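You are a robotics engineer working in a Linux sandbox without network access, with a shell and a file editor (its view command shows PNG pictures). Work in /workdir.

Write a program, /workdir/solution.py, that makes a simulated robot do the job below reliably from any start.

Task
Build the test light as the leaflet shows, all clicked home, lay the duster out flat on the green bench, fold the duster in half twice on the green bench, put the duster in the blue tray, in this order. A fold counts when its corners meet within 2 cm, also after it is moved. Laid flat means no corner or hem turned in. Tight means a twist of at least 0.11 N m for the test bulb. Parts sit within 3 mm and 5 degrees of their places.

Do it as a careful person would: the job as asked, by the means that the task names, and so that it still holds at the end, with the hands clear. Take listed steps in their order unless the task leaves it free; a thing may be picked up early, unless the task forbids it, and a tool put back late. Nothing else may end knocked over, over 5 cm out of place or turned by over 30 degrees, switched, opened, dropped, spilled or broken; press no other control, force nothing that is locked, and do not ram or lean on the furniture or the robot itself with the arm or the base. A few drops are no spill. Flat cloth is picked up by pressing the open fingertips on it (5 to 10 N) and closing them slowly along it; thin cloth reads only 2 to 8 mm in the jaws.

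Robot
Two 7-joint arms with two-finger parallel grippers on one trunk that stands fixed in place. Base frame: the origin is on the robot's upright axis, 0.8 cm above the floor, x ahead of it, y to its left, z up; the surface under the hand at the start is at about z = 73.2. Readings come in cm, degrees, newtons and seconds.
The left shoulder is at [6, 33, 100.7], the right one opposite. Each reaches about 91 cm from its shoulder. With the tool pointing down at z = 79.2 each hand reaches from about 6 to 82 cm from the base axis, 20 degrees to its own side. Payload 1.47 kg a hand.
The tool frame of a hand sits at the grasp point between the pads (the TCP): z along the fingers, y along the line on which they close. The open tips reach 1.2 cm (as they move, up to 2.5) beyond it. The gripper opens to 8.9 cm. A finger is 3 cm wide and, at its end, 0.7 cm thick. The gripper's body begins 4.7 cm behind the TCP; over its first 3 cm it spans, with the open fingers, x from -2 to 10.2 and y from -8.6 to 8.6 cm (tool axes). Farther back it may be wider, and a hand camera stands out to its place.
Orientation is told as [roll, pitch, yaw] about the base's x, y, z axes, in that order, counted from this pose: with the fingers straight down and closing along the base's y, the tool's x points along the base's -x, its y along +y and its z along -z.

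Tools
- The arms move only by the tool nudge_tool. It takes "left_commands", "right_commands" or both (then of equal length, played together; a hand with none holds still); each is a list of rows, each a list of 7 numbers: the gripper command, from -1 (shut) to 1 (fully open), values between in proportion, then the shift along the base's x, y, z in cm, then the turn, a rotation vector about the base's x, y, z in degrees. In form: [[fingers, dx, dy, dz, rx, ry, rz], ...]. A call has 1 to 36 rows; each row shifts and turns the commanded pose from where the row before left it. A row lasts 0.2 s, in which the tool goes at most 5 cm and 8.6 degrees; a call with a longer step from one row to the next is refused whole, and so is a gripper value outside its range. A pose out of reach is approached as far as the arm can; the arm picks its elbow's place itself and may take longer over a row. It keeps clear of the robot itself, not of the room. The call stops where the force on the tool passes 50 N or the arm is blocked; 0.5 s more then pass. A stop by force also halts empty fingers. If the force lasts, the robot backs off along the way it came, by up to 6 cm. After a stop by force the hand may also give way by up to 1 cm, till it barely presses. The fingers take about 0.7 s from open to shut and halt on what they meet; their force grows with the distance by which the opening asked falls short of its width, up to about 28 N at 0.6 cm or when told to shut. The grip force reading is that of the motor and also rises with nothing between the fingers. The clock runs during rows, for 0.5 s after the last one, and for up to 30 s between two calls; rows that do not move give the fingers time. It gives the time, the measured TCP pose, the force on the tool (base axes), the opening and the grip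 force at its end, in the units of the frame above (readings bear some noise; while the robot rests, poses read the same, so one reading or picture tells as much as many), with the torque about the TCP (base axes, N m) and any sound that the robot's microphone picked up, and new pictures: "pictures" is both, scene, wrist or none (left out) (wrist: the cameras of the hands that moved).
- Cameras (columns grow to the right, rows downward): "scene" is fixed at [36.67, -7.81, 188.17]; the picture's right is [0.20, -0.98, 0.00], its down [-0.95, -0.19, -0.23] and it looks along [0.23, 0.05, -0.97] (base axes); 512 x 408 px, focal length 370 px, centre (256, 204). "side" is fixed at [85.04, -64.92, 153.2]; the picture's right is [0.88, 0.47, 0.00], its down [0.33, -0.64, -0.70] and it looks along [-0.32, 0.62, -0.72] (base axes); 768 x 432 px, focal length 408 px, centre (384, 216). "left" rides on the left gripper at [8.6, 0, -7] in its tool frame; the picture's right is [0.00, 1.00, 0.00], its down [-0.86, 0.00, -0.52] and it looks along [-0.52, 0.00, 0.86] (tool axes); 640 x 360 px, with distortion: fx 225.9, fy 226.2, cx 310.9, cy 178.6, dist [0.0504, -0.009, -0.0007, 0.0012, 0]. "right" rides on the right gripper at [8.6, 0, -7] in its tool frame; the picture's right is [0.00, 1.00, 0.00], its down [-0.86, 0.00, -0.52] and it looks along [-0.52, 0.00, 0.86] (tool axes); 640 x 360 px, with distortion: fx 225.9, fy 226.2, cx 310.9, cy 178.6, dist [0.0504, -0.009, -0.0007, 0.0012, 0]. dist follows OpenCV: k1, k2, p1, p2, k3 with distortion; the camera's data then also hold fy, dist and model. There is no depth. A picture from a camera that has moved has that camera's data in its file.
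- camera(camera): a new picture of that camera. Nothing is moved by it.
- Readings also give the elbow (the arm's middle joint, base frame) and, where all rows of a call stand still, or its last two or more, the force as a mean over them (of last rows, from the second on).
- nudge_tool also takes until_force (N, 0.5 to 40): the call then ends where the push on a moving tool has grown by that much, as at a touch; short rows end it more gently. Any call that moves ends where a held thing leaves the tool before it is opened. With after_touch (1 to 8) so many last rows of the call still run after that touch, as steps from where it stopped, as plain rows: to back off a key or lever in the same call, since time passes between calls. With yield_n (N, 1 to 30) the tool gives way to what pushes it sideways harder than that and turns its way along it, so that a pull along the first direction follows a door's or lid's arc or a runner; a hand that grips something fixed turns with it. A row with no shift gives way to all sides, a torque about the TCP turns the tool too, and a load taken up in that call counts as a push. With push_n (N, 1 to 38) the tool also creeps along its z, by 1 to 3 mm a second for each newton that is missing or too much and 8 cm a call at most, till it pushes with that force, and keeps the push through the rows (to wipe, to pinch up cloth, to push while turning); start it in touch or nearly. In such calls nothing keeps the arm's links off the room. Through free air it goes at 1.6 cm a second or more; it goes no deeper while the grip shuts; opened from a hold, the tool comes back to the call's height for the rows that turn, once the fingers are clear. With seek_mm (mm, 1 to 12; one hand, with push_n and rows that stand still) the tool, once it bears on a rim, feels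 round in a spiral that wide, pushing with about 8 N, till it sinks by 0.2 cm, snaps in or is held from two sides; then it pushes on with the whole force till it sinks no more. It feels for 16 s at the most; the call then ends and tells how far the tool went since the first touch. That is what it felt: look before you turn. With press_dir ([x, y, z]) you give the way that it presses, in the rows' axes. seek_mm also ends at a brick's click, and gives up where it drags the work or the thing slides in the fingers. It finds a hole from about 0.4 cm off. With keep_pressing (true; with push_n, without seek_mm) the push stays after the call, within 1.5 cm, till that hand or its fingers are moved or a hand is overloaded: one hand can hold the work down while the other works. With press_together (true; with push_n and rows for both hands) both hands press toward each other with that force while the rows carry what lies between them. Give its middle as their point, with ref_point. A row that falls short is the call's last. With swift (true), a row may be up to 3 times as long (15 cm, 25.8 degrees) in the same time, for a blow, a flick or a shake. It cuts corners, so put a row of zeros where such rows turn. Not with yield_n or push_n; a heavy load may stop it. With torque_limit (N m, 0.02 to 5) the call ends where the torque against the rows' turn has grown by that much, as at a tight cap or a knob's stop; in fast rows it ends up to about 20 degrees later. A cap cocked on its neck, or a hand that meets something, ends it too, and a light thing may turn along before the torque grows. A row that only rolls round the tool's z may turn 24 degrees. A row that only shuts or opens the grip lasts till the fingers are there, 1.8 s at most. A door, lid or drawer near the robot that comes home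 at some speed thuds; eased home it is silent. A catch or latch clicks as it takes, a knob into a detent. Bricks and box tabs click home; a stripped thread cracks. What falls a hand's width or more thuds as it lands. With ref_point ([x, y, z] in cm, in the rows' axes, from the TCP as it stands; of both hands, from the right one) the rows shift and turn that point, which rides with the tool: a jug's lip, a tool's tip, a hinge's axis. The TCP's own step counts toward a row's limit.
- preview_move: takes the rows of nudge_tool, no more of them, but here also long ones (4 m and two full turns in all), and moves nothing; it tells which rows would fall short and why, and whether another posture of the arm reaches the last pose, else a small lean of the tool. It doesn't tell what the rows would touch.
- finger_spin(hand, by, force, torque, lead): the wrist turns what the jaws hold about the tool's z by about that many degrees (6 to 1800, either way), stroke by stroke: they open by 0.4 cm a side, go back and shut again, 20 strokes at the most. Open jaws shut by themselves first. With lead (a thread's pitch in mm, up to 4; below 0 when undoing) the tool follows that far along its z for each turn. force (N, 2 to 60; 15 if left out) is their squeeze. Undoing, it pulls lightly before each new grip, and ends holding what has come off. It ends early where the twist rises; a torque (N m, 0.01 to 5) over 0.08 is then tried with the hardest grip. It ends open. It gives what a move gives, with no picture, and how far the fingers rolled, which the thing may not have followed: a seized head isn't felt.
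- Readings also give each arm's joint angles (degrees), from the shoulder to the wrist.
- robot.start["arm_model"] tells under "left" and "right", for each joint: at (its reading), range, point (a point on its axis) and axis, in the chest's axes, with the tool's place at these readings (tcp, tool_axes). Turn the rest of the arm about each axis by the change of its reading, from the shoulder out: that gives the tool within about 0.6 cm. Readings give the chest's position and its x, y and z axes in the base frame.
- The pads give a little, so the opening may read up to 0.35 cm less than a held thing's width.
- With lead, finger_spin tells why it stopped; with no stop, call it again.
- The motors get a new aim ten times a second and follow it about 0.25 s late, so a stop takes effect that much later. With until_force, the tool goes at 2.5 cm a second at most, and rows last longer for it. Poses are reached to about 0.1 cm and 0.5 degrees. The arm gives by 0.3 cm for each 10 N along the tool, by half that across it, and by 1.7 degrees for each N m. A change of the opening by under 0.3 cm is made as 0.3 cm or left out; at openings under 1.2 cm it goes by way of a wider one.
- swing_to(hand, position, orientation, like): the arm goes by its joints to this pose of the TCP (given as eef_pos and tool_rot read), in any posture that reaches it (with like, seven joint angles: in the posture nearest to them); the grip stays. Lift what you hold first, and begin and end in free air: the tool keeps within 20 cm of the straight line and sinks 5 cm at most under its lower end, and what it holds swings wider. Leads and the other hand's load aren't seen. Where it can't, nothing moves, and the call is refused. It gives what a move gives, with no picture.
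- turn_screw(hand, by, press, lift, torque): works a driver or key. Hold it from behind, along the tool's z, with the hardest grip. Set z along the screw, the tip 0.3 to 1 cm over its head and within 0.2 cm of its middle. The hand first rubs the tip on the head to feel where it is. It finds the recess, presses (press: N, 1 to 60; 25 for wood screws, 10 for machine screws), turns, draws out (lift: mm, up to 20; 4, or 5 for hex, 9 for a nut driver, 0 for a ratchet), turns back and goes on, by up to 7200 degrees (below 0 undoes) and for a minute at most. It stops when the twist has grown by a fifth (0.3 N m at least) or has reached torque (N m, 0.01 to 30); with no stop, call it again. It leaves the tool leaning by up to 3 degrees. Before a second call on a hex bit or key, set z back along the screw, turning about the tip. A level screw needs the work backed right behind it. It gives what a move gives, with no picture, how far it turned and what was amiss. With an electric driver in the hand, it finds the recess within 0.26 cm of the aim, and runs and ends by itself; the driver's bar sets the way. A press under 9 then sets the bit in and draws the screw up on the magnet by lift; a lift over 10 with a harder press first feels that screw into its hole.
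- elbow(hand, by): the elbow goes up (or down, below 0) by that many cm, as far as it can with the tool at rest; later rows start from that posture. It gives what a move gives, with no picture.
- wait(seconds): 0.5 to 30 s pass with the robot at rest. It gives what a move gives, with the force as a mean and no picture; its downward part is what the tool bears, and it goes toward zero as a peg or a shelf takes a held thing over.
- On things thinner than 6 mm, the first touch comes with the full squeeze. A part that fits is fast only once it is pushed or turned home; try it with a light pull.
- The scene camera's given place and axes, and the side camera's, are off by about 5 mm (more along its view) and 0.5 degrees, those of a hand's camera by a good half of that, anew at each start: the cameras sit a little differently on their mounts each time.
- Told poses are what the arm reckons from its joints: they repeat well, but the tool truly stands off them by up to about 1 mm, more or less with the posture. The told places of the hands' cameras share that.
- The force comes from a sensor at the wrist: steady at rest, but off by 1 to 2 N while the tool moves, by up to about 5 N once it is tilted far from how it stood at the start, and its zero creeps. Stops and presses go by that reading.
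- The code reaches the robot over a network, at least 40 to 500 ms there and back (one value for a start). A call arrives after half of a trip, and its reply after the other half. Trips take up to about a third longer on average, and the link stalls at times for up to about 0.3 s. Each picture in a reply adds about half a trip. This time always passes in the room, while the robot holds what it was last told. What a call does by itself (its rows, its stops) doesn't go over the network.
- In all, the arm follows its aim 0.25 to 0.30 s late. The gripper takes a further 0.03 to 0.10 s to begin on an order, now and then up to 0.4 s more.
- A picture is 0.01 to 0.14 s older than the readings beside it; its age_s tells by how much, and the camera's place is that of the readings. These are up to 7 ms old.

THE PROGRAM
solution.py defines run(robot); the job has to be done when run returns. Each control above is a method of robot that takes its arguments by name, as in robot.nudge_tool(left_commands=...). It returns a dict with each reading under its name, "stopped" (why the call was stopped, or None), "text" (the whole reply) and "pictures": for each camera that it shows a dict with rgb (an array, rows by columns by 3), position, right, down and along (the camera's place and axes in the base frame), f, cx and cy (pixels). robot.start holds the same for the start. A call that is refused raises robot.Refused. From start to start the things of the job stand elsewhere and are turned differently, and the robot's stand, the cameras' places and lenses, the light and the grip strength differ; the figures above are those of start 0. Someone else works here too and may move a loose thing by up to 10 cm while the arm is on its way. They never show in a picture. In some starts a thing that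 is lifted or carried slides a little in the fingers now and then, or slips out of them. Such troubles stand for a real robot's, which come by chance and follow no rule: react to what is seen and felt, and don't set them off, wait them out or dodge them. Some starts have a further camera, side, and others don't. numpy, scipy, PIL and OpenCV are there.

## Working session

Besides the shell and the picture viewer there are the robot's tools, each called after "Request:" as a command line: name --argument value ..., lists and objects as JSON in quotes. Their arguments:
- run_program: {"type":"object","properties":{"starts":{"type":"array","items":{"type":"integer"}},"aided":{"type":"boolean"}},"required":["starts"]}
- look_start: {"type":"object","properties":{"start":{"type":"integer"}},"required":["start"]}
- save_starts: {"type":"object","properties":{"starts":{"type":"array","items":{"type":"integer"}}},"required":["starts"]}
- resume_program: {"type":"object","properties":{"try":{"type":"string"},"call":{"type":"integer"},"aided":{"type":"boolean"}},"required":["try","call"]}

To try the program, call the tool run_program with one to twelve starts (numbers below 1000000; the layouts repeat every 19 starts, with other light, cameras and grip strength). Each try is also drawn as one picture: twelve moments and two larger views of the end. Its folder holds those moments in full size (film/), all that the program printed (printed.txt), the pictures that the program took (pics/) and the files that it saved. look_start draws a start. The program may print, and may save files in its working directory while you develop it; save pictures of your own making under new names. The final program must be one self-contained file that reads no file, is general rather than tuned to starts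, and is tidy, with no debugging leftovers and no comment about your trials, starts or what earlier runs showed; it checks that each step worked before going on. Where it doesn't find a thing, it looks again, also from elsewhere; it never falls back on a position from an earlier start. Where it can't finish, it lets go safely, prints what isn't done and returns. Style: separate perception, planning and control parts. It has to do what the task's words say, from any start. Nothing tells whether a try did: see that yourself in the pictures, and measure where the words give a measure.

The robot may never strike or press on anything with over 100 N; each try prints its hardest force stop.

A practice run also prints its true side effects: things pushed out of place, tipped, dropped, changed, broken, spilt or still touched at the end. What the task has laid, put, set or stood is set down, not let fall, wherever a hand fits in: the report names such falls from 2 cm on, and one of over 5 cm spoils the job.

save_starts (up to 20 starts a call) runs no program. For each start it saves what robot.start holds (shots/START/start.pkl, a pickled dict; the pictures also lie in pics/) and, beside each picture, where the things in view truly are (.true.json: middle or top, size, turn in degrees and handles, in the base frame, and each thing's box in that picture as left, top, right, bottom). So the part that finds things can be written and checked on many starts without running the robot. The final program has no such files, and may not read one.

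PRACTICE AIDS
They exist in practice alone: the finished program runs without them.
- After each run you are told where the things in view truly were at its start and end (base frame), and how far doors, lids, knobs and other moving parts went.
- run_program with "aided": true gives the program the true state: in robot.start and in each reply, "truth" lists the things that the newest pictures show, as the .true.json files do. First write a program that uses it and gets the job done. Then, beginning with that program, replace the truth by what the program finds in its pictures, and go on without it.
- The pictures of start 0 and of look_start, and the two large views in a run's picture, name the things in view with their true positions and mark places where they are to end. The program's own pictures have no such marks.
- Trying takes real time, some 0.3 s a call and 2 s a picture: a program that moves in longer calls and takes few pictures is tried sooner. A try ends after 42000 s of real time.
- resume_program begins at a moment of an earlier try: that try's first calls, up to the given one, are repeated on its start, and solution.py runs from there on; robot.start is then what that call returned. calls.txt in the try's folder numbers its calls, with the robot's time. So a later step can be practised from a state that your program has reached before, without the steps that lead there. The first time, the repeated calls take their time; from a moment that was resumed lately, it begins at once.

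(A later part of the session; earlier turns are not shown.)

Request:
run_program --starts '[0,1,2,3,4,5,6,7,8,9,13,16]' --aided true

```text
start 0: the program ran to its end; ended at 1084 s after 648 calls; force stops 0; side effects: none; picture: runs/120_start0/film.png
truly, at the start (base frame, cm): skirt ring middle [49.9, 7.2, 74.1], turned -20.0 degrees; bulb holder middle [47.7, -13.7, 75.2], turned -111.0 degrees; test bulb middle [46.7, -5.9, 75.1], turned -150.0 degrees; switch module middle [41.1, -17.2, 74.4], turned -87.0 degrees; fuse bridge middle [73.8, -14.7, 73.9], turned 166.0 degrees; pilot neon middle [56.5, 2.7, 73.9], turned -66.0 degrees; probe terminal middle [74.8, -7.2, 73.9], turned -104.0 degrees; duster middle [63.7, 20.2, 75.1], its own corners [[54.6, 23.7, 73.3], [59.8, 17.1, 73.3], [67.5, 6.4, 74.4], [69.7, 28.3, 73.3]], 32% lying open; green bench top [69.8, -27.5, 73.2], turned -94.0 degrees; blue tray top [60.3, 47.0, 73.6], turned -94.0 degrees; solder reel middle [55.4, -38.4, 77.5], turned -94.0 degrees; folded beige shorts middle [52.0, -40.7, 75.6], turned -93.0 degrees; folded beige shorts middle [50.0, -42.1, 74.0], turned -96.0 degrees; red tape middle [48.3, -46.4, 77.4], turned -94.0 degrees
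truly, at the end (base frame, cm): skirt ring middle [59.2, -2.9, 78.1], turned 72.0 degrees; bulb holder middle [59.1, -2.9, 77.4], turned -18.0 degrees; test bulb middle [59.1, -2.9, 81.2], turned 99.0 degrees; switch module middle [58.7, -8.6, 76.6], turned -94.0 degrees; fuse bridge middle [60.3, -14.0, 76.5], turned 86.0 degrees; pilot neon middle [56.4, -11.9, 76.5], turned -27.0 degrees; probe terminal middle [56.2, -14.9, 76.5], turned -105.0 degrees; duster middle [61.6, 46.9, 74.0], its own corners [[56.1, 54.4, 73.7], [56.2, 53.9, 74.1], [55.7, 53.9, 74.7], [55.8, 53.9, 73.7]], 26% lying open; green bench top [69.8, -27.5, 73.2], turned -94.0 degrees; blue tray top [60.3, 47.0, 73.6], turned -94.0 degrees; red tape middle [48.3, -46.4, 77.4], turned -94.0 degrees; folded beige shorts middle [52.0, -40.7, 75.6], turned -93.0 degrees; solder reel middle [55.4, -38.4, 77.5], turned -94.0 degrees; folded beige shorts middle [50.0, -42.1, 74.0], turned -96.0 degrees; blue tray middle [60.3, 47.0, 74.6], turned -94.0 degrees; dish middle [73.4, -45.8, 74.3], turned -94.0 degrees

start 1: the program ran to its end; ended at 1507 s after 731 calls; force stops 0; side effects: none; picture: runs/120_start1/film.png
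truly, at the start (base frame, cm): skirt ring middle [32.5, 29.6, 75.0], turned 155.0 degrees; bulb holder middle [39.8, 10.4, 76.1], turned 42.0 degrees; test bulb middle [64.1, 24.6, 75.9], turned -124.0 degrees; switch module middle [37.6, 18.4, 75.2], turned -50.0 degrees; fuse bridge middle [62.9, 5.2, 74.8], turned -92.0 degrees; pilot neon middle [51.8, 34.4, 74.8], turned 148.0 degrees; probe terminal middle [70.4, 7.7, 74.8], turned -98.0 degrees; duster middle [41.4, 54.1, 75.7], its own corners [[33.3, 58.2, 74.1], [37.4, 51.0, 74.2], [43.9, 49.3, 77.6], [49.5, 61.7, 74.3]], 31% lying open; green bench top [61.6, 4.1, 74.1], turned -86.0 degrees; blue tray top [41.5, 76.4, 74.5], turned -86.0 degrees; solder reel middle [49.0, -8.8, 78.4], turned -86.0 degrees; folded beige shorts middle [45.9, -11.6, 76.5], turned -85.0 degrees; folded beige shorts middle [44.2, -13.2, 74.8], turned -87.0 degrees; red tape middle [43.1, -17.7, 78.2], turned -86.0 degrees; dish middle [67.9, -13.5, 75.2], turned -86.0 degrees; blue tray middle [41.5, 76.4, 75.5], turned -86.0 degrees
truly, at the end (base frame, cm): skirt ring middle [47.5, 26.9, 79.0], turned -114.0 degrees; bulb holder middle [47.5, 26.9, 78.3], turned 133.0 degrees; test bulb middle [47.5, 26.9, 82.0], turned 112.0 degrees; switch module middle [47.9, 21.2, 77.4], turned -86.0 degrees; fuse bridge middle [50.3, 16.1, 77.4], turned -86.0 degrees; pilot neon middle [46.2, 17.6, 77.3], turned -101.0 degrees; probe terminal middle [46.4, 14.6, 77.4], turned -59.0 degrees; duster middle [42.9, 76.4, 74.8], its own corners [[36.0, 82.4, 74.5], [36.3, 82.6, 74.9], [36.3, 83.2, 75.7], [37.1, 82.8, 75.7]], 27% lying open; green bench top [61.6, 4.1, 74.1], turned -86.0 degrees; blue tray top [41.5, 76.4, 74.5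], turned -86.0 degrees; red tape middle [43.1, -17.7, 78.2], turned -86.0 degrees; solder reel middle [49.0, -8.8, 78.4], turned -86.0 degrees; folded beige shorts middle [45.9, -11.6, 76.5], turned -85.0 degrees; folded beige shorts middle [44.2, -13.2, 74.8], turned -87.0 degrees; blue tray middle [41.5, 76.4, 75.5], turned -86.0 degrees; dish middle [67.9, -13.5, 75.2], turned -86.0 degrees

start 2: the program ran to its end; ended at 1431 s after 721 calls; force stops 0; side effects: none; picture: runs/120_start2/film.png
truly, at the start (base frame, cm): skirt ring middle [35.4, -9.8, 74.5], turned -144.0 degrees; bulb holder middle [39.5, 15.2, 75.6], turned -82.0 degrees; test bulb middle [35.4, 6.1, 75.5], turned 133.0 degrees; switch module middle [51.9, 8.6, 74.8], turned 60.0 degrees; fuse bridge middle [45.9, 11.0, 74.3], turned 31.0 degrees; pilot neon middle [69.4, -6.5, 74.3], turned -53.0 degrees; probe terminal middle [60.6, 12.5, 74.3], turned 27.0 degrees; duster middle [56.8, 24.1, 75.3], its own corners [[51.5, 32.8, 73.7], [51.4, 22.5, 73.7], [57.3, 19.0, 77.2], [66.0, 29.5, 73.7]], 30% lying open; green bench top [62.1, -21.7, 73.6], turned -93.0 degrees; blue tray top [50.8, 52.5, 74.0], turned -93.0 degrees; solder reel middle [48.0, -33.0, 77.9], turned -93.0 degrees; folded beige shorts middle [44.7, -35.4, 76.0], turned -92.0 degrees; blue tray middle [50.8, 52.5, 75.0], turned -93.0 degrees; folded beige shorts middle [42.7, -36.8, 74.4], turned -94.0 degrees; red tape middle [41.1, -41.1, 77.8], turned -93.0 degrees
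truly, at the end (base frame, cm): skirt ring middle [50.8, 2.6, 78.5], turned -52.0 degrees; bulb holder middle [50.8, 2.6, 77.8], turned 11.0 degrees; test bulb middle [50.8, 2.6, 81.6], turned -141.0 degrees; switch module middle [50.5, -3.1, 77.0], turned 87.0 degrees; fuse bridge middle [52.3, -8.4, 76.9], turned 87.0 degrees; pilot neon middle [48.4, -6.4, 76.9], turned -107.0 degrees; probe terminal middle [48.2, -9.4, 76.9], turned -80.0 degrees; duster middle [50.3, 52.6, 74.7], its own corners [[56.1, 45.1, 74.1], [56.0, 45.9, 75.0], [55.4, 45.5, 74.8], [57.4, 46.5, 74.1]], 26% lying open; green bench top [62.1, -21.7, 73.6], turned -93.0 degrees; blue tray top [50.8, 52.5, 74.0], turned -93.0 degrees; red tape middle [41.1, -41.1, 77.8], turned -93.0 degrees; solder reel middle [48.0, -33.0, 77.9], turned -93.0 degrees; folded beige shorts middle [44.7, -35.4, 76.0], turned -92.0 degrees; folded beige shorts middle [42.7, -36.8, 74.4], turned -94.0 degrees; blue tray middle [50.8, 52.5, 75.0], turned -93.0 degrees; dish middle [66.2, -39.9, 74.7], turned -93.0 degrees
The probe terminal: stopped (right hand): the held thing left the tool; the commanded pose is now the measured one; looking again.

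start 3: the program ran to its end; ended at 1157 s after 716 calls; force stops 0; side effects: none; picture: runs/120_start3/film.png
truly, at the start (base frame, cm): skirt ring middle [58.5, -18.9, 75.1], turned 69.0 degrees; bulb holder middle [63.5, 11.7, 76.2], turned -37.0 degrees; test bulb middle [75.1, 2.7, 76.0], turned 40.0 degrees; switch module middle [65.4, -0.3, 75.3], turned 173.0 degrees; fuse bridge middle [55.7, -10.9, 74.9], turned -163.0 degrees; pilot neon middle [52.4, -5.1, 74.9], turned -121.0 degrees; probe terminal middle [82.8, -27.8, 74.9], turned 73.0 degrees; duster middle [67.5, 21.6, 76.1], its own corners [[64.5, 31.3, 74.2], [61.4, 21.5, 74.3], [67.3, 20.0, 77.4], [77.1, 22.6, 74.4]], 27% lying open; green bench top [80.2, -28.3, 74.2], turned -97.0 degrees; blue tray top [74.4, 46.5, 74.6], turned -97.0 degrees; folded beige shorts middle [61.8, -40.7, 76.6], turned -96.0 degrees; solder reel middle [65.3, -38.6, 78.5], turned -97.0 degrees; folded beige shorts middle [59.7, -41.9, 74.9], turned -98.0 degrees; red tape middle [57.8, -46.2, 78.3], turned -97.0 degrees
truly, at the end (base frame, cm): skirt ring middle [70.7, -3.2, 79.1], turned 6.0 degrees; bulb holder middle [70.7, -3.2, 78.4], turned -103.0 degrees; test bulb middle [70.7, -3.2, 82.1], turned -177.0 degrees; switch module middle [70.0, -8.9, 77.5], turned -97.0 degrees; fuse bridge middle [71.3, -14.4, 77.5], turned 83.0 degrees; pilot neon middle [67.6, -12.1, 77.4], turned 19.0 degrees; probe terminal middle [67.2, -15.1, 77.5], turned -138.0 degrees; duster middle [75.9, 46.2, 75.0], its own corners [[70.7, 54.2, 74.6], [70.7, 51.9, 74.8], [70.9, 52.8, 76.7], [70.5, 53.6, 74.6]], 27% lying open; green bench top [80.2, -28.3, 74.2], turned -97.0 degrees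; blue tray top [74.4, 46.5, 74.6], turned -97.0 degrees; red tape middle [57.8, -46.2, 78.3], turned -97.0 degrees; folded beige shorts middle [61.8, -40.7, 76.6], turned -96.0 degrees; folded beige shorts middle [59.7, -41.9, 74.9], turned -98.0 degrees; solder reel middle [65.3, -38.6, 78.5], turned -97.0 degrees; blue tray middle [74.4, 46.5, 75.6], turned -97.0 degrees
The duster: the arm falls short; looking again.

start 4: the program ran to its end; ended at 1194 s after 710 calls; force stops 0; side effects: none; picture: runs/120_start4/film.png
truly, at the start (base frame, cm): skirt ring middle [35.9, -24.2, 75.1], turned 78.0 degrees; bulb holder middle [42.2, 2.9, 76.2], turned -35.0 degrees; test bulb middle [66.7, 3.6, 76.2], turned 118.0 degrees; switch module middle [43.8, -22.6, 75.4], turned 171.0 degrees; fuse bridge middle [38.2, -12.1, 74.9], turned -1.0 degrees; pilot neon middle [37.5, -6.5, 74.9], turned 15.0 degrees; probe terminal middle [57.4, -13.9, 74.9], turned 80.0 degrees; duster middle [56.2, 17.5, 76.0], its own corners [[49.1, 25.4, 74.5], [50.8, 15.9, 74.4], [56.4, 13.4, 77.7], [62.1, 22.8, 74.3]], 27% lying open; green bench top [63.7, -33.4, 74.2], turned -93.0 degrees; blue tray top [51.9, 40.6, 74.6], turned -93.0 degrees; solder reel middle [49.6, -44.8, 78.6], turned -93.0 degrees; folded beige shorts middle [46.3, -47.3, 76.7], turned -91.0 degrees; folded beige shorts middle [44.3, -48.7, 75.0], turned -94.0 degrees; red tape middle [42.8, -53.0, 78.4], turned -93.0 degrees; dish middle [67.9, -51.7, 75.3], turned -93.0 degrees
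truly, at the end (base frame, cm): skirt ring middle [52.2, -9.2, 79.2], turned 170.0 degrees; bulb holder middle [52.2, -9.2, 78.5], turned 58.0 degrees; test bulb middle [52.2, -9.2, 82.2], turned 127.0 degrees; switch module middle [52.0, -14.9, 77.6], turned 88.0 degrees; fuse bridge middle [53.7, -20.3, 77.6], turned -92.0 degrees; pilot neon middle [49.8, -18.3, 77.5], turned -83.0 degrees; probe terminal middle [49.7, -21.3, 77.6], turned -76.0 degrees; duster middle [51.3, 40.8, 75.4], its own corners [[58.8, 39.6, 75.2], [57.6, 34.4, 74.7], [56.8, 33.7, 74.7], [55.9, 34.0, 75.2]], 25% lying open; green bench top [63.7, -33.4, 74.2], turned -93.0 degrees; blue tray top [51.9, 40.6, 74.6], turned -93.0 degrees; blue tray middle [51.9, 40.6, 75.6], turned -93.0 degrees; red tape middle [42.8, -53.0, 78.4], turned -93.0 degrees; folded beige shorts middle [46.3, -47.3, 76.7], turned -91.0 degrees; solder reel middle [49.6, -44.8, 78.6], turned -93.0 degrees; folded beige shorts middle [44.3, -48.7, 75.0], turned -94.0 degrees; dish middle [67.9, -51.7, 75.3], turned -93.0 degrees
The fuse bridge: stopped (right hand): the held thing left the tool; the commanded pose is now the measured one; looking again.
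The fuse bridge: there is no way to take it; looking again.

start 5: the program ran to its end; ended at 1185 s after 624 calls; force stops 0; side effects: none; picture: runs/120_start5/film.png
truly, at the start (base frame, cm): skirt ring middle [34.1, -12.0, 74.2], turned -160.0 degrees; bulb holder middle [29.0, -4.1, 75.3], turned -80.0 degrees; test bulb middle [33.4, 5.0, 75.2], turned -70.0 degrees; switch module middle [57.0, -8.7, 74.5], turned -85.0 degrees; fuse bridge middle [56.2, 11.4, 74.0], turned 114.0 degrees; pilot neon middle [35.3, -5.8, 74.0], turned -128.0 degrees; probe terminal middle [56.9, -20.8, 74.0], turned -84.0 degrees; duster middle [44.5, 18.4, 75.1], its own corners [[37.2, 25.3, 75.2], [37.8, 15.9, 73.4], [40.6, 6.2, 76.1], [52.0, 22.4, 73.4]], 33% lying open; green bench top [56.7, -27.3, 73.3], turned -94.0 degrees; blue tray top [46.3, 47.0, 73.7], turned -94.0 degrees; solder reel middle [42.4, -38.4, 77.6], turned -94.0 degrees; leaflet middle [73.6, -11.8, 86.6], turned -103.0 degrees; blue tray middle [46.3, 47.0, 74.7], turned -94.0 degrees; folded beige shorts middle [39.0, -40.8, 75.7], turned -92.0 degrees; folded beige shorts middle [37.1, -42.1, 74.1], turned -95.0 degrees; red tape middle [35.4, -46.5, 77.5], turned -94.0 degrees
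truly, at the end (base frame, cm): skirt ring middle [45.7, -2.9, 78.2], turned -68.0 degrees; bulb holder middle [45.7, -2.9, 77.5], turned 11.0 degrees; test bulb middle [45.7, -2.9, 81.3], turned 136.0 degrees; switch module middle [45.3, -8.5, 76.7], turned -94.0 degrees; fuse bridge middle [47.0, -14.0, 76.6], turned -94.0 degrees; pilot neon middle [43.1, -11.9, 76.6], turned -130.0 degrees; probe terminal middle [42.9, -14.9, 76.6], turned -135.0 degrees; duster middle [46.2, 47.2, 74.4], its own corners [[51.4, 39.9, 73.9], [51.5, 40.1, 74.6], [51.4, 39.8, 74.6], [52.2, 40.6, 73.8]], 26% lying open; green bench top [56.7, -27.3, 73.3], turned -94.0 degrees; blue tray top [46.3, 47.0, 73.7], turned -94.0 degrees; red tape middle [35.4, -46.5, 77.5], turned -94.0 degrees; solder reel middle [42.4, -38.4, 77.6], turned -94.0 degrees; blue tray middle [46.3, 47.0, 74.7], turned -94.0 degrees; folded beige shorts middle [39.0, -40.8, 75.7], turned -92.0 degrees; folded beige shorts middle [37.1, -42.1, 74.1], turned -95.0 degrees; dish middle [60.5, -45.6, 74.4], turned -94.0 degrees

start 6: the program ran to its end; ended at 1054 s after 645 calls; force stops 0; side effects: none; picture: runs/120_start6/film.png
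truly, at the start (base frame, cm): skirt ring middle [47.5, -4.3, 74.2], turned 3.0 degrees; bulb holder middle [40.4, -2.6, 75.3], turned -11.0 degrees; test bulb middle [72.0, 1.7, 75.3], turned 21.0 degrees; switch module middle [41.1, -23.0, 74.5], turned 96.0 degrees; fuse bridge middle [62.0, 1.8, 74.0], turned -10.0 degrees; pilot neon middle [47.3, 10.0, 74.0], turned 140.0 degrees; probe terminal middle [36.1, -18.9, 74.0], turned -36.0 degrees; duster middle [52.6, 18.7, 75.2], its own corners [[45.4, 25.4, 73.4], [49.7, 16.0, 73.5], [53.0, 5.6, 76.9], [63.3, 25.9, 73.4]], 36% lying open; green bench top [67.9, -27.5, 73.3], turned -87.0 degrees; blue tray top [49.5, 45.3, 73.7], turned -87.0 degrees; blue tray middle [49.5, 45.3, 74.7], turned -87.0 degrees; solder reel middle [55.0, -40.1, 77.7], turned -87.0 degrees; folded beige shorts middle [51.9, -42.8, 75.7], turned -86.0 degrees; folded beige shorts middle [50.1, -44.4, 74.1], turned -89.0 degrees; red tape middle [48.9, -48.9, 77.5], turned -87.0 degrees
truly, at the end (base frame, cm): skirt ring middle [54.3, -4.4, 78.2], turned 71.0 degrees; bulb holder middle [54.4, -4.4, 77.5], turned 58.0 degrees; test bulb middle [54.4, -4.4, 81.3], turned 128.0 degrees; switch module middle [54.6, -10.1, 76.7], turned -87.0 degrees; fuse bridge middle [56.9, -15.3, 76.6], turned 94.0 degrees; pilot neon middle [52.8, -13.7, 76.6], turned -118.0 degrees; probe terminal middle [52.9, -16.6, 76.6], turned -112.0 degrees; duster middle [49.0, 45.4, 74.4], its own corners [[55.2, 38.9, 73.8], [54.6, 39.0, 75.2], [53.4, 37.9, 74.2], [56.6, 40.2, 73.8]], 26% lying open; green bench top [67.9, -27.5, 73.3], turned -87.0 degrees; blue tray top [49.5, 45.3, 73.7], turned -87.0 degrees; blue tray middle [49.5, 45.3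, 74.7], turned -87.0 degrees; red tape middle [48.9, -48.9, 77.5], turned -87.0 degrees; folded beige shorts middle [51.9, -42.8, 75.7], turned -86.0 degrees; folded beige shorts middle [50.1, -44.4, 74.1], turned -89.0 degrees; solder reel middle [55.0, -40.1, 77.7], turned -87.0 degrees; dish middle [73.8, -45.2, 74.4], turned -87.0 degrees

start 7: the program ran to its end; ended at 1181 s after 644 calls; force stops 0; side effects: none; picture: runs/120_start7/film.png
truly, at the start (base frame, cm): skirt ring middle [37.2, 1.5, 74.5], turned 119.0 degrees; bulb holder middle [36.5, -6.6, 75.6], turned 66.0 degrees; test bulb middle [56.5, -0.3, 75.5], turned -125.0 degrees; switch module middle [43.1, -7.6, 74.8], turned 42.0 degrees; fuse bridge middle [68.3, -15.0, 74.3], turned 59.0 degrees; pilot neon middle [60.3, -22.5, 74.3], turned -152.0 degrees; probe terminal middle [60.8, -13.8, 74.3], turned -110.0 degrees; duster middle [45.6, 19.7, 75.5], its own corners [[35.0, 22.8, 73.7], [42.5, 15.8, 73.7], [50.0, 7.5, 74.9], [48.8, 27.8, 73.8]], 32% lying open; green bench top [67.4, -26.0, 73.6], turned -79.0 degrees; blue tray top [39.1, 43.4, 74.0], turned -79.0 degrees; solder reel middle [56.4, -40.3, 77.9], turned -79.0 degrees; folded beige shorts middle [53.7, -43.4, 76.0], turned -78.0 degrees; folded beige shorts middle [52.1, -45.2, 74.4], turned -81.0 degrees; red tape middle [51.6, -49.8, 77.8], turned -79.0 degrees; dish middle [75.7, -42.7, 74.7], turned -79.0 degrees; blue tray middle [39.1, 43.4, 75.0], turned -79.0 degrees
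truly, at the end (base frame, cm): skirt ring middle [50.8, -5.0, 78.5], turned -151.0 degrees; bulb holder middle [50.7, -5.0, 77.8], turned 158.0 degrees; test bulb middle [50.7, -5.0, 81.5], turned 98.0 degrees; switch module middle [51.8, -10.6, 77.0], turned 101.0 degrees; fuse bridge middle [54.8, -15.5, 76.9], turned 101.0 degrees; pilot neon middle [50.5, -14.4, 76.9], turned 112.0 degrees; probe terminal middle [51.1, -17.4, 76.9], turned -12.0 degrees; duster middle [34.5, 24.0, 75.0], its own corners [[36.3, 30.2, 75.5], [33.8, 30.7, 76.0], [34.4, 31.0, 75.8], [34.7, 30.6, 74.9]], 13% lying open; green bench top [67.4, -26.0, 73.6], turned -79.0 degrees; blue tray top [39.1, 43.4, 74.0], turned -79.0 degrees; red tape middle [51.6, -49.8, 77.8], turned -79.0 degrees; folded beige shorts middle [53.7, -43.4, 76.0], turned -78.0 degrees; solder reel middle [56.4, -40.3, 77.9], turned -79.0 degrees; folded beige shorts middle [52.1, -45.2, 74.4], turned -81.0 degrees; leaflet middle [82.2, 5.5, 86.9], turned -76.0 degrees; blue tray middle [39.1, 43.4, 75.0], turned -79.0 degrees
The duster: stopped in row 13 (left hand): the arm was blocked; the commanded pose is now the measured one; looking again.

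start 8: the program ran to its end; ended at 1533 s after 735 calls; force stops 0; side effects: none; picture: runs/120_start8/film.png
truly, at the start (base frame, cm): skirt ring middle [42.4, 8.3, 73.9], turned 146.0 degrees; bulb holder middle [40.4, -16.7, 75.0], turned 95.0 degrees; test bulb middle [59.8, -1.3, 74.9], turned 77.0 degrees; switch module middle [43.1, -6.6, 74.2], turned -167.0 degrees; fuse bridge middle [72.6, -8.4, 73.7], turned -174.0 degrees; pilot neon middle [74.3, -25.4, 73.7], turned -142.0 degrees; probe terminal middle [64.0, 7.9, 73.7], turned -40.0 degrees; duster middle [51.1, 13.9, 74.9], its own corners [[43.7, 21.1, 73.1], [48.2, 12.1, 73.2], [53.3, 9.7, 76.1], [55.9, 21.2, 73.1]], 29% lying open; green bench top [66.9, -23.2, 73.0], turned -88.0 degrees; blue tray top [48.8, 49.6, 73.4], turned -88.0 degrees; solder reel middle [53.9, -35.8, 77.3], turned -88.0 degrees; folded beige shorts middle [50.7, -38.5, 75.4], turned -86.0 degrees; folded beige shorts middle [48.9, -40.0, 73.8], turned -89.0 degrees; red tape middle [47.7, -44.5, 77.2], turned -88.0 degrees; blue tray middle [48.8, 49.6, 74.4], turned -88.0 degrees
truly, at the end (base frame, cm): skirt ring middle [53.4, -0.1, 77.9], turned -134.0 degrees; bulb holder middle [53.4, 0.0, 77.2], turned 179.0 degrees; test bulb middle [53.4, 0.0, 80.9], turned 122.0 degrees; switch module middle [53.6, -5.7, 76.4], turned -88.0 degrees; fuse bridge middle [55.8, -11.0, 76.3], turned -88.0 degrees; pilot neon middle [51.8, -9.3, 76.3], turned -95.0 degrees; probe terminal middle [51.9, -12.3, 76.3], turned -166.0 degrees; duster middle [48.1, 49.4, 74.0], its own corners [[54.9, 43.0, 73.5], [52.7, 43.4, 73.8], [53.4, 42.5, 73.8], [56.3, 44.1, 73.5]], 27% lying open;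 green bench top [66.9, -23.2, 73.0], turned -88.0 degrees; blue tray top [48.8, 49.6, 73.4], turned -88.0 degrees; blue tray middle [48.8, 49.6, 74.4], turned -88.0 degrees; red tape middle [47.7, -44.5, 77.2], turned -88.0 degrees; folded beige shorts middle [50.7, -38.5, 75.4], turned -86.0 degrees; solder reel middle [53.9, -35.8, 77.3], turned -88.0 degrees; folded beige shorts middle [48.9, -40.0, 73.8], turned -89.0 degrees; dish middle [72.6, -41.0, 74.1], turned -88.0 degrees

start 9: the program ran to its end; ended at 1100 s after 662 calls; force stops 0; side effects: none; picture: runs/120_start9/film.png
truly, at the start (base frame, cm): skirt ring middle [46.0, -1.6, 74.7], turned -144.0 degrees; bulb holder middle [36.9, -9.4, 75.8], turned 153.0 degrees; test bulb middle [67.5, -9.0, 75.7], turned -64.0 degrees; switch module middle [44.0, 12.4, 74.9], turned -145.0 degrees; fuse bridge middle [73.1, -0.4, 74.5], turned 132.0 degrees; pilot neon middle [60.5, -20.3, 74.5], turned 128.0 degrees; probe terminal middle [68.5, -22.6, 74.5], turned 56.0 degrees; duster middle [60.7, 22.8, 75.7], its own corners [[53.8, 29.5, 74.6], [56.8, 21.3, 74.1], [60.6, 17.7, 77.3], [65.5, 29.3, 73.9]], 26% lying open; green bench top [63.3, -26.4, 73.8], turned -104.0 degrees; blue tray top [66.3, 48.5, 74.2], turned -104.0 degrees; solder reel middle [47.3, -34.9, 78.1], turned -104.0 degrees; folded beige shorts middle [43.5, -36.6, 76.2], turned -103.0 degrees; red tape middle [39.0, -41.6, 78.0], turned -104.0 degrees; folded beige shorts middle [41.4, -37.6, 74.6], turned -105.0 degrees
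truly, at the end (base frame, cm): skirt ring middle [56.8, -0.4, 78.7], turned -52.0 degrees; bulb holder middle [56.8, -0.4, 78.0], turned -114.0 degrees; test bulb middle [56.8, -0.4, 81.7], turned 140.0 degrees; switch module middle [55.5, -6.0, 77.2], turned 76.0 degrees; fuse bridge middle [56.1, -11.6, 77.1], turned -104.0 degrees; pilot neon middle [52.7, -8.9, 77.1], turned -70.0 degrees; probe terminal middle [52.0, -11.8, 77.1], turned -93.0 degrees; duster middle [67.3, 48.2, 74.5], its own corners [[59.7, 43.6, 75.5], [59.8, 43.9, 74.7], [59.4, 43.3, 74.3], [59.6, 44.4, 75.8]], 27% lying open; green bench top [63.3, -26.4, 73.8], turned -104.0 degrees; blue tray top [66.3, 48.5, 74.2], turned -104.0 degrees; red tape middle [39.0, -41.6, 78.0], turned -104.0 degrees; solder reel middle [47.3, -34.9, 78.1], turned -104.0 degrees; folded beige shorts middle [43.5, -36.6, 76.2], turned -103.0 degrees; folded beige shorts middle [41.4, -37.6, 74.6], turned -105.0 degrees; dish middle [63.9, -45.1, 74.9], turned -104.0 degrees; blue tray middle [66.3, 48.5, 75.2], turned -104.0 degrees

start 13: the program ran to its end; ended at 1212 s after 683 calls; force stops 0; side effects: none; picture: runs/120_start13/film.png
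truly, at the start (base frame, cm): skirt ring middle [44.8, 17.8, 75.9], turned 63.0 degrees; bulb holder middle [45.7, -5.9, 77.0], turned -135.0 degrees; test bulb middle [68.5, -9.5, 76.9], turned -145.0 degrees; switch module middle [42.1, 3.1, 76.1], turned -56.0 degrees; fuse bridge middle [74.6, 16.6, 75.7], turned 82.0 degrees; pilot neon middle [62.9, 12.9, 75.7], turned -58.0 degrees; probe terminal middle [51.3, -3.5, 75.7], turned 153.0 degrees; duster middle [53.4, 31.2, 77.2], its own corners [[45.1, 31.8, 75.0], [50.7, 27.1, 75.1], [53.4, 28.1, 79.2], [58.7, 40.9, 75.0]], 26% lying open; green bench top [71.8, -16.1, 75.0], turned -85.0 degrees; blue tray top [51.1, 56.0, 75.4], turned -85.0 degrees; solder reel middle [59.3, -29.1, 79.3], turned -85.0 degrees; folded beige shorts middle [56.2, -31.9, 77.4], turned -84.0 degrees; folded beige shorts middle [54.5, -33.5, 75.7], turned -87.0 degrees; red tape middle [53.5, -38.1, 79.1], turned -85.0 degrees; blue tray middle [51.1, 56.0, 76.4], turned -85.0 degrees
truly, at the end (base frame, cm): skirt ring middle [57.4, 6.6, 79.9], turned 137.0 degrees; bulb holder middle [57.4, 6.6, 79.2], turned -60.0 degrees; test bulb middle [57.4, 6.6, 82.9], turned 55.0 degrees; switch module middle [57.9, 0.9, 78.3], turned -86.0 degrees; fuse bridge middle [60.3, -4.2, 78.3], turned 94.0 degrees; pilot neon middle [56.2, -2.8, 78.2], turned 146.0 degrees; probe terminal middle [56.4, -5.8, 78.3], turned -126.0 degrees; duster middle [50.8, 56.0, 76.0], its own corners [[55.2, 63.1, 76.9], [55.0, 62.7, 75.4], [57.8, 62.8, 75.4], [55.4, 62.8, 77.0]], 26% lying open; green bench top [71.8, -16.1, 75.0], turned -85.0 degrees; blue tray top [51.1, 56.0, 75.4], turned -85.0 degrees; red tape middle [53.5, -38.1, 79.1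], turned -85.0 degrees; folded beige shorts middle [56.2, -31.9, 77.4], turned -84.0 degrees; solder reel middle [59.3, -29.1, 79.3], turned -85.0 degrees; folded beige shorts middle [54.5, -33.5, 75.7], turned -87.0 degrees; blue tray middle [51.1, 56.0, 76.4], turned -85.0 degrees; dish middle [78.2, -33.6, 76.1], turned -85.0 degrees

start 16: the program ran to its end; ended at 1355 s after 801 calls; force stops 0; side effects: none; picture: runs/120_start16/film.png
truly, at the start (base frame, cm): skirt ring middle [36.4, 0.4, 75.1], turned -64.0 degrees; bulb holder middle [54.6, 24.3, 76.2], turned 142.0 degrees; test bulb middle [41.4, 13.3, 76.1], turned 180.0 degrees; switch module middle [35.3, 30.5, 75.4], turned 71.0 degrees; fuse bridge middle [44.9, 21.2, 74.9], turned 59.0 degrees; pilot neon middle [65.0, 25.9, 74.9], turned 72.0 degrees; probe terminal middle [67.9, 19.6, 74.9], turned -24.0 degrees; duster middle [48.5, 39.1, 75.8], its own corners [[38.8, 40.5, 74.3], [46.3, 34.9, 74.3], [50.8, 37.5, 77.3], [50.8, 50.3, 74.5]], 29% lying open; green bench top [67.2, -4.9, 74.2], turned -78.0 degrees; blue tray top [36.8, 63.7, 74.6], turned -78.0 degrees; solder reel middle [56.6, -19.5, 78.6], turned -78.0 degrees; folded beige shorts middle [54.0, -22.7, 76.6], turned -76.0 degrees; folded beige shorts middle [52.5, -24.5, 75.0], turned -79.0 degrees; red tape middle [52.1, -29.2, 78.4], turned -78.0 degrees; blue tray middle [36.8, 63.7, 75.6], turned -78.0 degrees
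truly, at the end (base frame, cm): skirt ring middle [49.9, 15.6, 79.1], turned 28.0 degrees; bulb holder middle [49.9, 15.6, 78.4], turned -127.0 degrees; test bulb middle [49.9, 15.6, 82.2], turned 122.0 degrees; switch module middle [51.2, 10.0, 77.6], turned -77.0 degrees; fuse bridge middle [54.3, 5.3, 77.5], turned -78.0 degrees; pilot neon middle [50.0, 6.2, 77.5], turned -82.0 degrees; probe terminal middle [50.6, 3.3, 77.5], turned 36.0 degrees; duster middle [36.8, 28.0, 74.4], its own corners [[50.5, 26.5, 74.4], [51.3, 24.3, 74.3], [24.6, 18.4, 73.7], [25.0, 19.5, 74.3]], 50% lying open; green bench top [67.2, -4.9, 74.2], turned -78.0 degrees; blue tray top [36.8, 63.7, 74.6], turned -78.0 degrees; red tape middle [52.1, -29.2, 78.4], turned -78.0 degrees; blue tray middle [36.8, 63.7, 75.6], turned -78.0 degrees; folded beige shorts middle [54.0, -22.7, 76.6], turned -76.0 degrees; folded beige shorts middle [52.5, -24.5, 75.0], turned -79.0 degrees; solder reel middle [56.6, -19.5, 78.6], turned -78.0 degrees; dish middle [76.0, -21.4, 75.3], turned -78.0 degrees
The probe terminal: swing_to was refused: it found no way there; nothing moved; looking again.
Finding the board with the right hand: the board's seats aren't seen clearly
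Finding the board with the right hand: the board's seats aren't seen clearly
Finding the board with the right hand: the board's seats aren't seen clearly
Stopped because the board can't be measured. Not done: lay the duster flat, fold it twice and put it in the tray.
```

```bash
cd /workdir; for d in runs/120*; do echo "$(basename $d) $(grep -c STATE $d/log.txt) $(grep STATE $d/log.txt | tail -1 | cut -c12-) $(sed '/folder #/,$d' $d/log.txt | grep -E 'PRINT|EXC' | cut -c12-90 | sed 's/; looking again.//' | tr '\n' '|')"; done; ./cl.sh 120 "look|PRINT|EXC|scoop"
```

```text
120_start0 7 neon #483 t789 
120_start1 7 neon #574 t1156 
120_start13 7 neon #525 t912 
120_start16 7 neon #597 t1005 #421 The probe terminal: swing_to was refused: it found no way there; nothing m|
120_start2 7 neon #540 t1030 #362 The probe terminal: stopped (right hand): the held thing left the tool; th|
120_start3 7 neon #586 t925 
120_start4 7 neon #576 t950 #292 The fuse bridge: stopped (right hand): the held thing left the tool; the c|#316 The fuse bridge: there is no way to take it|
120_start5 7 neon #497 t906 
120_start6 7 neon #500 t804 
120_start7 7 neon #507 t911 
120_start8 7 neon #583 t1198 
120_start9 7 neon #530 t860 
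== 120_start0 32 44 60 81 94 96 97 #560
look 0 #587 f1 0.79 v92 1 a1.00 -5.3 24.8 13.5 13.3 27.6 27.9 -6.1 -6.5 -6.9 -6.8 13.6 -13.2 -13.9 13.2 0.0 0.1 0.0 0.0
look 0 #599 f1 0.88 v94 1 a0.99 -10. 25.9 13.4 13.4 27.4 27.6 -6.3 -6.6 -7.0 -6.9 13.6 -13.2 -13.8 13.2 0.0 0.0 -0.5 0.0 oh1.4/0.8
 scoop #605 left 0.2 y26 z 1.2 1.1
look 0 #615 f2 0.83 v98 1 a1.01 -6.3 25.5 13.8 14.2 13.8 13.4 -6.6 -6.3 -6.8 -7.1 6.7 6.3 6.2 6.3 0.0 0.2 0.6 0.0
look 0 #627 f2 1.22 v100 1 a1.01 -17.2 26.  13.6 14.3 13.6 13.3 -6.5 -6.2 -6.8 -7.0 6.8 6.2 6.2 6.3 -0.3 0.2 0.7 -0.5 oh1.6/1.4
 scoop #636 left 0.33 y26 z 3.1 2.1 1.8 1.5
look 0 #644 f2 1.19 v104 1 a1.01 -1.2 54.8 13.7 14.1 13.6 13.4 -6.6 -6.5 -7.0 -6.9 6.7 6.3 6.2 6.2 0.4 0.8 1.4 0.4
== 120_start1 31 50 64 84 89 95 96 #645
look 1 #669 f1 1.42 v98 1 a0.98 -6.1 27.6 13.4 13.1 27. 27.3 -7.0 -6.8 -7.3 -6.0 13.1 12.9 -13.5 -13.8 0.1 0.3 0.4 -0.0
look 1 #678 f1 1.54 v99 1 a0.97 -10.2 36.3 13.2 12.9 27. 27.4 -6.9 -6.7 -7.0 -5.8 13.0 12.8 -13.5 -13.8 0.1 0.2 0.4 -0.4 oh1.4/1.2
 scoop #684 left 0.22 y36 z 2.2 1.3
look 1 #694 f2 1.26 v103 1 a1.01 -3.1 36.4 13.5 13.7 13.9 13.4 -6.6 -6.4 -6.5 -5.5 6.4 6.3 7.0 6.6 0.1 0.4 1.1 0.8
look 1 #706 f2 1.52 v105 1 a1.00 -17.1 36.  13.1 13.8 13.9 13.5 -6.6 -6.6 -6.5 -5.7 6.5 6.3 7.1 6.7 -0.3 0.3 1.1 0.9 oh1.5/1.2
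 scoop #715 left 0.32 y36 z 2.6 2.0 1.9 1.8
look 1 #727 f2 1.68 v110 1 a0.99 -1.1 54.7 13.3 13.4 13.8 13.5 -7.0 -6.7 -6.7 -5.9 6.1 6.3 6.9 6.5 0.4 0.8 1.6 1.6
== 120_start13 26 40 69 85 94 96 97 #597
look 13 #621 f1 1.71 v102 1 a0.99 -5.2 24.7 13.3 13.2 27.6 27.8 -6.0 -6.0 -7.1 -6.7 13.7 -12.6 -13.9 13.3 0.1 0.2 0.0 0.0
look 13 #630 f1 1.77 v103 1 a0.99 -10.1 20.  13.3 13.3 27.6 27.9 -6.1 -5.9 -6.9 -6.7 13.6 -12.5 -13.8 13.3 0.1 0.2 -0.4 0.0 oh1.5/0.1
 scoop #636 left 0.2 y20 z 2.7 1.8
look 13 #646 f2 1.88 v107 1 a1.03 -2.9 19.9 13.9 13.8 13.9 13.5 -6.5 -5.4 -6.6 -6.9 6.3 6.2 6.6 6.0 0.1 1.1 1.5 0.0
look 13 #659 f2 2.06 v109 1 a1.03 -17. 14. 13.8 13.9 13.9 13.6 -6.6 -5.6 -6.8 -6.9 6.4 6.1 6.7 6.1 -0.3 1.1 1.4 -0.5 oh1.5/1.3
 scoop #668 left 0.33 y14 z 3.7 2.2 2.1 2.0
look 13 #679 f2 3.02 v114 1 a1.01 -2.8 55.  14.9 13.1 13.1 13.4 6.0 5.7 8.5 6.1 6.1 5.7 5.3 5.7 1.9 0.4 0.4 2.0
== 120_start16 29 42 53 58 79 93 94 96 96 #685
look 16 #709 f1 2.29 v106 1 a0.98 -5.2 28.1 13.5 13.2 26.8 27.5 -4.4 -6.6 -6.8 -5.8 -13.2 -13.6 13.8 13.2 0.1 0.0 0.0 0.1
look 16 #718 f1 2.34 v107 1 a0.99 -10.3 20.2 13.5 13.2 27. 27.7 -4.5 -6.8 -6.8 -5.8 -13.2 -13.5 13.8 13.2 0.1 0.0 -0.6 0.0 oh1.5/1.0
PRINT #747 Finding the board with the right hand: the boards seats arent seen clearly
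PRINT #772 Finding the board with the right hand: the boards seats arent seen clearly
PRINT #799 Finding the board with the right hand: the boards seats arent seen clearly
PRINT #799 Stopped because the board cant be measured. Not done: lay the duster flat fold it twice and put it in the tray.
== 120_start2 30 48 44 60 86 92 95 96 #634
look 2 #660 f1 0.90 v110 1 a0.99  8.8 24.4 13.4 13.5 27.5 27.4 -6.3 -6.1 -6.9 -6.8 13.7 -13.5 -13.8 13.5 0.1 0.2 0.1 0.1
look 2 #669 f1 0.81 v111 1 a1.00 -10.4 19.9 13.6 13.4 27.7 27.3 -6.1 -6.2 -6.9 -6.5 13.7 -13.5 -13.9 13.5 -0.0 0.2 0.1 -0.3 oh1.6/1.4
 scoop #676 right 0.2 y20 z 3.8 2.6
look 2 #686 f2 1.22 v115 1 a1.01 -10.7 19.8 14. 13.5 13.8 13.5 -6.6 -6.6 -7.0 -6.8 -7.0 -6.1 -6.4 -5.8 0.4 0.2 0.1 0.4
look 2 #698 f2 1.54 v117 1 a1.03 -17.2 7.8 13.9 13.8 13.9 13.5 -6.6 -6.5 -6.6 -6.8 -7.0 -6.2 -6.5 -5.9 0.5 -0.3 -0.8 0.6 oh1.6/1.4
 scoop #707 left 0.31 y8 z 3.5 2.9 2.3 2.2
look 2 #717 f2 2.34 v121 1 a1.01 -3.2 54.9 12.6 14.5 13.2 13.5 6.6 6.4 5.9 7.8 -6.7 -6.0 -6.4 -5.2 0.5 1.4 1.2 0.5
== 120_start3 27 67 98 #623
look 3 #650 f1 1.82 v102 1 a1.00 -7.6 24.6 13.4 13.3 27.6 27.6 -6.6 -6.2 -6.9 -6.8 13.9 -12.9 -14.0 13.4 0.1 1.3 -0.0 -0.0
look 3 #662 f1 2.22 v104 1 a1.00 -9.9 28.1 13.4 13.3 27.6 27.7 -6.6 -6.4 -7.0 -6.9 13.8 -12.9 -13.8 13.3 0.1 1.3 -0.6 -0.0 oh1.4/0.6
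 scoop #668 left 0.2 y28 z 1.5
PRINT #674 The duster: the arm falls short; looking again.
look 3 #679 f2 2.85 v108 1 a1.01 -13.6 27.1 13.5 14.  13.7 13.5 -6.5 -5.4 -6.7 -6.8 7.1 4.5 5.9 6.6 0.1 0.2 1.2 -0.0
look 3 #691 f2 2.91 v110 1 a1.01 -17.2 26.  13.5 14.1 13.8 13.5 -6.3 -5.4 -6.7 -6.5 7.2 4.5 6.0 6.7 -0.4 0.2 1.2 -0.6 oh1.6/1.2
 scoop #700 left 0.33 y26 z 2.6 1.3 1.2
look 3 #712 f2 2.53 v115 1 a1.00 -0.5 54.9 13.3 14.  13.5 13.5 -6.5 -6.2 -6.1 -6.6 7.2 4.9 5.8 6.6 0.4 0.6 2.5 0.4
== 120_start4 27 42 49 79 96 #631
look 4 #655 f1 1.21 v112 1 a0.98 -4.7 30.3 13.4 13.3 26.8 27.5 -6.9 -6.3 -6.7 -7.0 13.6 12.9 -13.6 -13.4 0.0 0.7 0.7 0.0
look 4 #664 f1 1.17 v113 1 a0.98 -10.1 24.  13.3 13.3 26.7 27.  -7.1 -6.6 -6.6 -7.0 13.7 13.1 -13.4 -13.1 -0.2 0.6 0.7 0.0 oh1.3/0.8
 scoop #670 left 0.2 y24 z 2.5 2.3
look 4 #680 f2 1.28 v117 1 a1.00 -3.3 23.6 13.8 13.8 13.1 13.7 -7.1 -6.7 -6.0 -6.6 -6.3 -6.4 -7.0 -6.7 0.4 0.3 0.5 0.0
look 4 #692 f2 1.28 v119 1 a1.00 -17.1 21.9 13.9 13.9 13.2 13.4 -7.3 -6.9 -6.3 -6.6 -6.0 -6.2 -6.8 -6.5 0.4 0.1 0.4 -0.3 oh1.7/1.3
 scoop #701 left 0.33 y22 z 4.0 2.5 2.0 1.6
look 4 #710 f2 6.31 v123 0 a0.98 -3.2 55.  12.2 13.9 11.2 13.4 7.7 6.7 5.9 5.0 -0.8 -6.0 -6.7 -6.5 0.9 0.4 0.4 0.9
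EXC Done run 2327 run 2179 do_job 2171 finish 1997 look 2341
== 120_start5 33 59 89 96 #540
look 5 #563 f1 0.95 v88 1 a0.99  8.3 24.5 13.5 13.5 27.4 27.6 -6.0 -6.6 -6.9 -6.9 13.4 -13.7 -14.0 13.3 0.1 0.1 0.0 0.0
look 5 #572 f1 0.91 v89 1 a1.00 -10.3 20.2 13.6 13.2 28. 27.8 -6.0 -6.5 -7.0 -6.9 13.5 -13.7 -14.2 13.3 -0.1 0.1 0.0 -0.2 oh1.7/1.1
 scoop #579 right 0.19 y20 z 2.5 2.0
look 5 #589 f2 1.12 v93 1 a1.00 -6.4 20.1 14.1 13.5 13.4 13.4 -6.3 -6.8 -7.1 -6.8 -6.8 -6.5 -6.8 -5.9 0.7 0.1 0.0 0.6
look 5 #601 f2 1.90 v95 1 a1.01 -17.3 9.8 14. 13.8 13.5 13.4 -6.3 -6.6 -6.6 -6.9 -6.7 -6.5 -6.9 -5.9 0.8 -0.7 -0.9 0.7 oh1.8/1.4
 scoop #610 left 0.31 y10 z 3.5 2.5 2.4 2.4
look 5 #620 f2 1.39 v99 1 a0.99 -3. 55.4 12.9 13.7 13.6 13.4 6.2 6.3 6.2 6.9 -6.8 -6.6 -6.9 -6.0 0.5 1.2 1.2 0.4
== 120_start6 36 57 69 89 96 #564
look 6 #591 f1 3.14 v99 1 a0.98 -4.6 28.2 13.4 13.4 26.7 27.5 -3.6 -6.8 -7.1 -6.8 13.4 -13.1 -13.9 13.2 0.0 0.0 -0.1 -0.1
look 6 #600 f1 3.13 v100 1 a0.99 -10.5 20.  13.4 13.4 26.7 27.5 -3.7 -6.6 -6.9 -6.8 13.3 -13.2 -14.0 13.0 -0.1 0.0 -0.1 -0.2 oh1.8/1.0
 scoop #606 left 0.2 y20 z 1.3
look 6 #616 f2 2.05 v104 1 a0.99 -2.4 19.7 13.9 13.9 13.2 13.3 -5.8 -6.4 -6.5 -6.8 -6.3 -6.4 -7.1 -5.4 1.5 0.0 -0.1 1.0
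look 6 #628 f2 2.41 v106 1 a1.00 -17.1 20.  13.8 13.8 13.6 13.1 -5.8 -6.3 -6.4 -6.9 -6.5 -6.6 -7.3 -5.5 1.5 -0.4 -0.5 1.1 oh1.5/1.0
 scoop #637 left 0.32 y20 z 3.6 2.1 1.8
look 6 #645 f2 3.96 v110 0 a0.96 -2.9 54.9 12.4 14.   7.3 12.7 6.0 5.4 4.2 7.4 -6.3 -6.2 -7.3 -5.0 0.3 1.7 0.7 0.3
EXC Done run 2327 run 2179 do_job 2171 finish 1997 look 2341
== 120_start7 32 50 73 72 97 #559
look 7 #583 f1 0.65 v91 1 a0.99 -3.5 29.  13.3 13.4 27.4 27.5 -7.1 -6.9 -6.7 -6.5 -13.8 13.4 13.5 -13.6 0.1 0.1 0.1 0.2
look 7 #592 f1 0.66 v92 1 a1.00 -10.3 19.8 13.4 13.4 27.9 27.5 -6.9 -7.1 -6.7 -6.4 -13.8 13.6 13.7 -13.6 -0.2 0.1 0.1 0.1 oh1.8/1.3
 scoop #598 left 0.2 y20 z 2.5 2.4
look 7 #608 f2 0.94 v96 1 a1.01 -3.3 19.6 14. 13.8 13.5 13.4 -6.6 -7.1 -7.1 -6.2 6.4 6.7 6.8 6.7 0.4 0.1 0.1 0.3
look 7 #620 f2 1.14 v98 1 a1.00 -17.1 17.9 13.9 13.9 13.4 13.4 -6.8 -6.8 -6.8 -6.3 6.3 6.6 6.8 6.7 0.4 -0.7 -0.6 0.3 oh1.5/1.4
 scoop #629 left 0.32 y18 z 3.4 2.8 2.7 2.6
PRINT #632 The duster: stopped in row 13 left hand: the arm was blocked; the commanded pose is now the measured one; looking again.
look 7 #644 f2 2.60 v103 0 a0.49 -10.5 37.2 8.5 4.7 11.9 10.8 3.1 0.7 1.4 1.6 5.3 6.3 6.4 6.0 1.9 2.4 2.2 1.3
EXC Done run 2327 run 2179 do_job 2171 finish 1997 look 2341
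== 120_start8 29 67 85 92 96 #647
look 8 #674 f1 1.53 v108 1 a0.99 -4. 27.4 13.4 13.5 26.9 27.6 -7.1 -5.7 -7.1 -6.9 13.0 -12.8 -13.3 13.6 -0.0 0.1 -0.0 -0.0
look 8 #686 f1 1.44 v110 1 a0.98 -10.6 19.9 13. 13.2 26.7 27.4 -7.0 -5.5 -6.9 -6.7 12.9 -13.0 -13.6 13.3 -0.1 0.1 -0.0 -0.7 oh1.8/1.1
 scoop #692 left 0.2 y20 z 2.3 2.2
look 8 #702 f2 1.48 v114 1 a0.99 -3.6 20.  14. 13.1 13. 13.6 -6.8 -5.7 -7.0 -6.8 -6.5 -6.1 -6.7 -6.0 0.1 0.1 -0.0 0.3
look 8 #714 f2 1.62 v116 1 a1.00 -17. 15.9 13.9 13.7 13.1 13.6 -7.0 -5.6 -6.5 -6.9 -6.6 -6.0 -6.9 -6.3 0.2 -0.0 -1.0 0.2 oh1.5/1.6
 scoop #723 left 0.29 y16 z 3.6 2.8 1.6
look 8 #735 f2 3.68 v121 0 a1.03 -3.2 54.6 13.6 15.8 13.7 12.1 6.7 4.5 5.2 8.1 -6.5 -6.0 -6.9 -5.4 0.4 0.7 0.7 0.4
EXC Done run 2327 run 2179 do_job 2171 finish 1997 look 2341
== 120_start9 26 58 91 96 #576
look 9 #602 f1 1.89 v98 1 a0.98  6.8 24.  13.3 13.4 27.3 27.6 -6.5 -6.1 -7.1 -7.1 13.7 -12.0 -13.7 13.5 0.1 0.2 0.1 0.1
look 9 #611 f1 1.85 v99 1 a0.98 -10.1 28.  13.4 13.4 27.3 27.4 -6.1 -6.3 -7.2 -6.7 13.6 -12.0 -13.7 13.5 -0.1 0.2 0.1 -0.1 oh1.3/0.9
 scoop #617 left 0.2 y28 z 1.9 1.7
look 9 #627 f2 1.85 v103 1 a1.00 -6.1 27.7 13.9 13.9 13.3 13.3 -6.2 -5.9 -6.7 -6.5 -6.5 -5.3 -7.0 -5.8 1.0 0.2 0.1 1.3
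look 9 #639 f2 2.24 v105 1 a1.00 -16.9 28.  13.9 14.  13.5 13.4 -6.2 -6.1 -6.7 -6.4 -6.5 -5.3 -6.9 -5.6 1.2 0.2 -0.2 1.6 oh1.3/0.8
 scoop #648 left 0.31 y28 z 3.5 3.0 1.6 1.5
look 9 #657 f2 1.87 v109 1 a0.96 -1.1 55.1 13.5 13.5 13. 13.2 -6.5 -6.5 -6.7 -6.8 -6.5 -6.2 -6.8 -5.7 1.7 0.9 0.5 2.0
```

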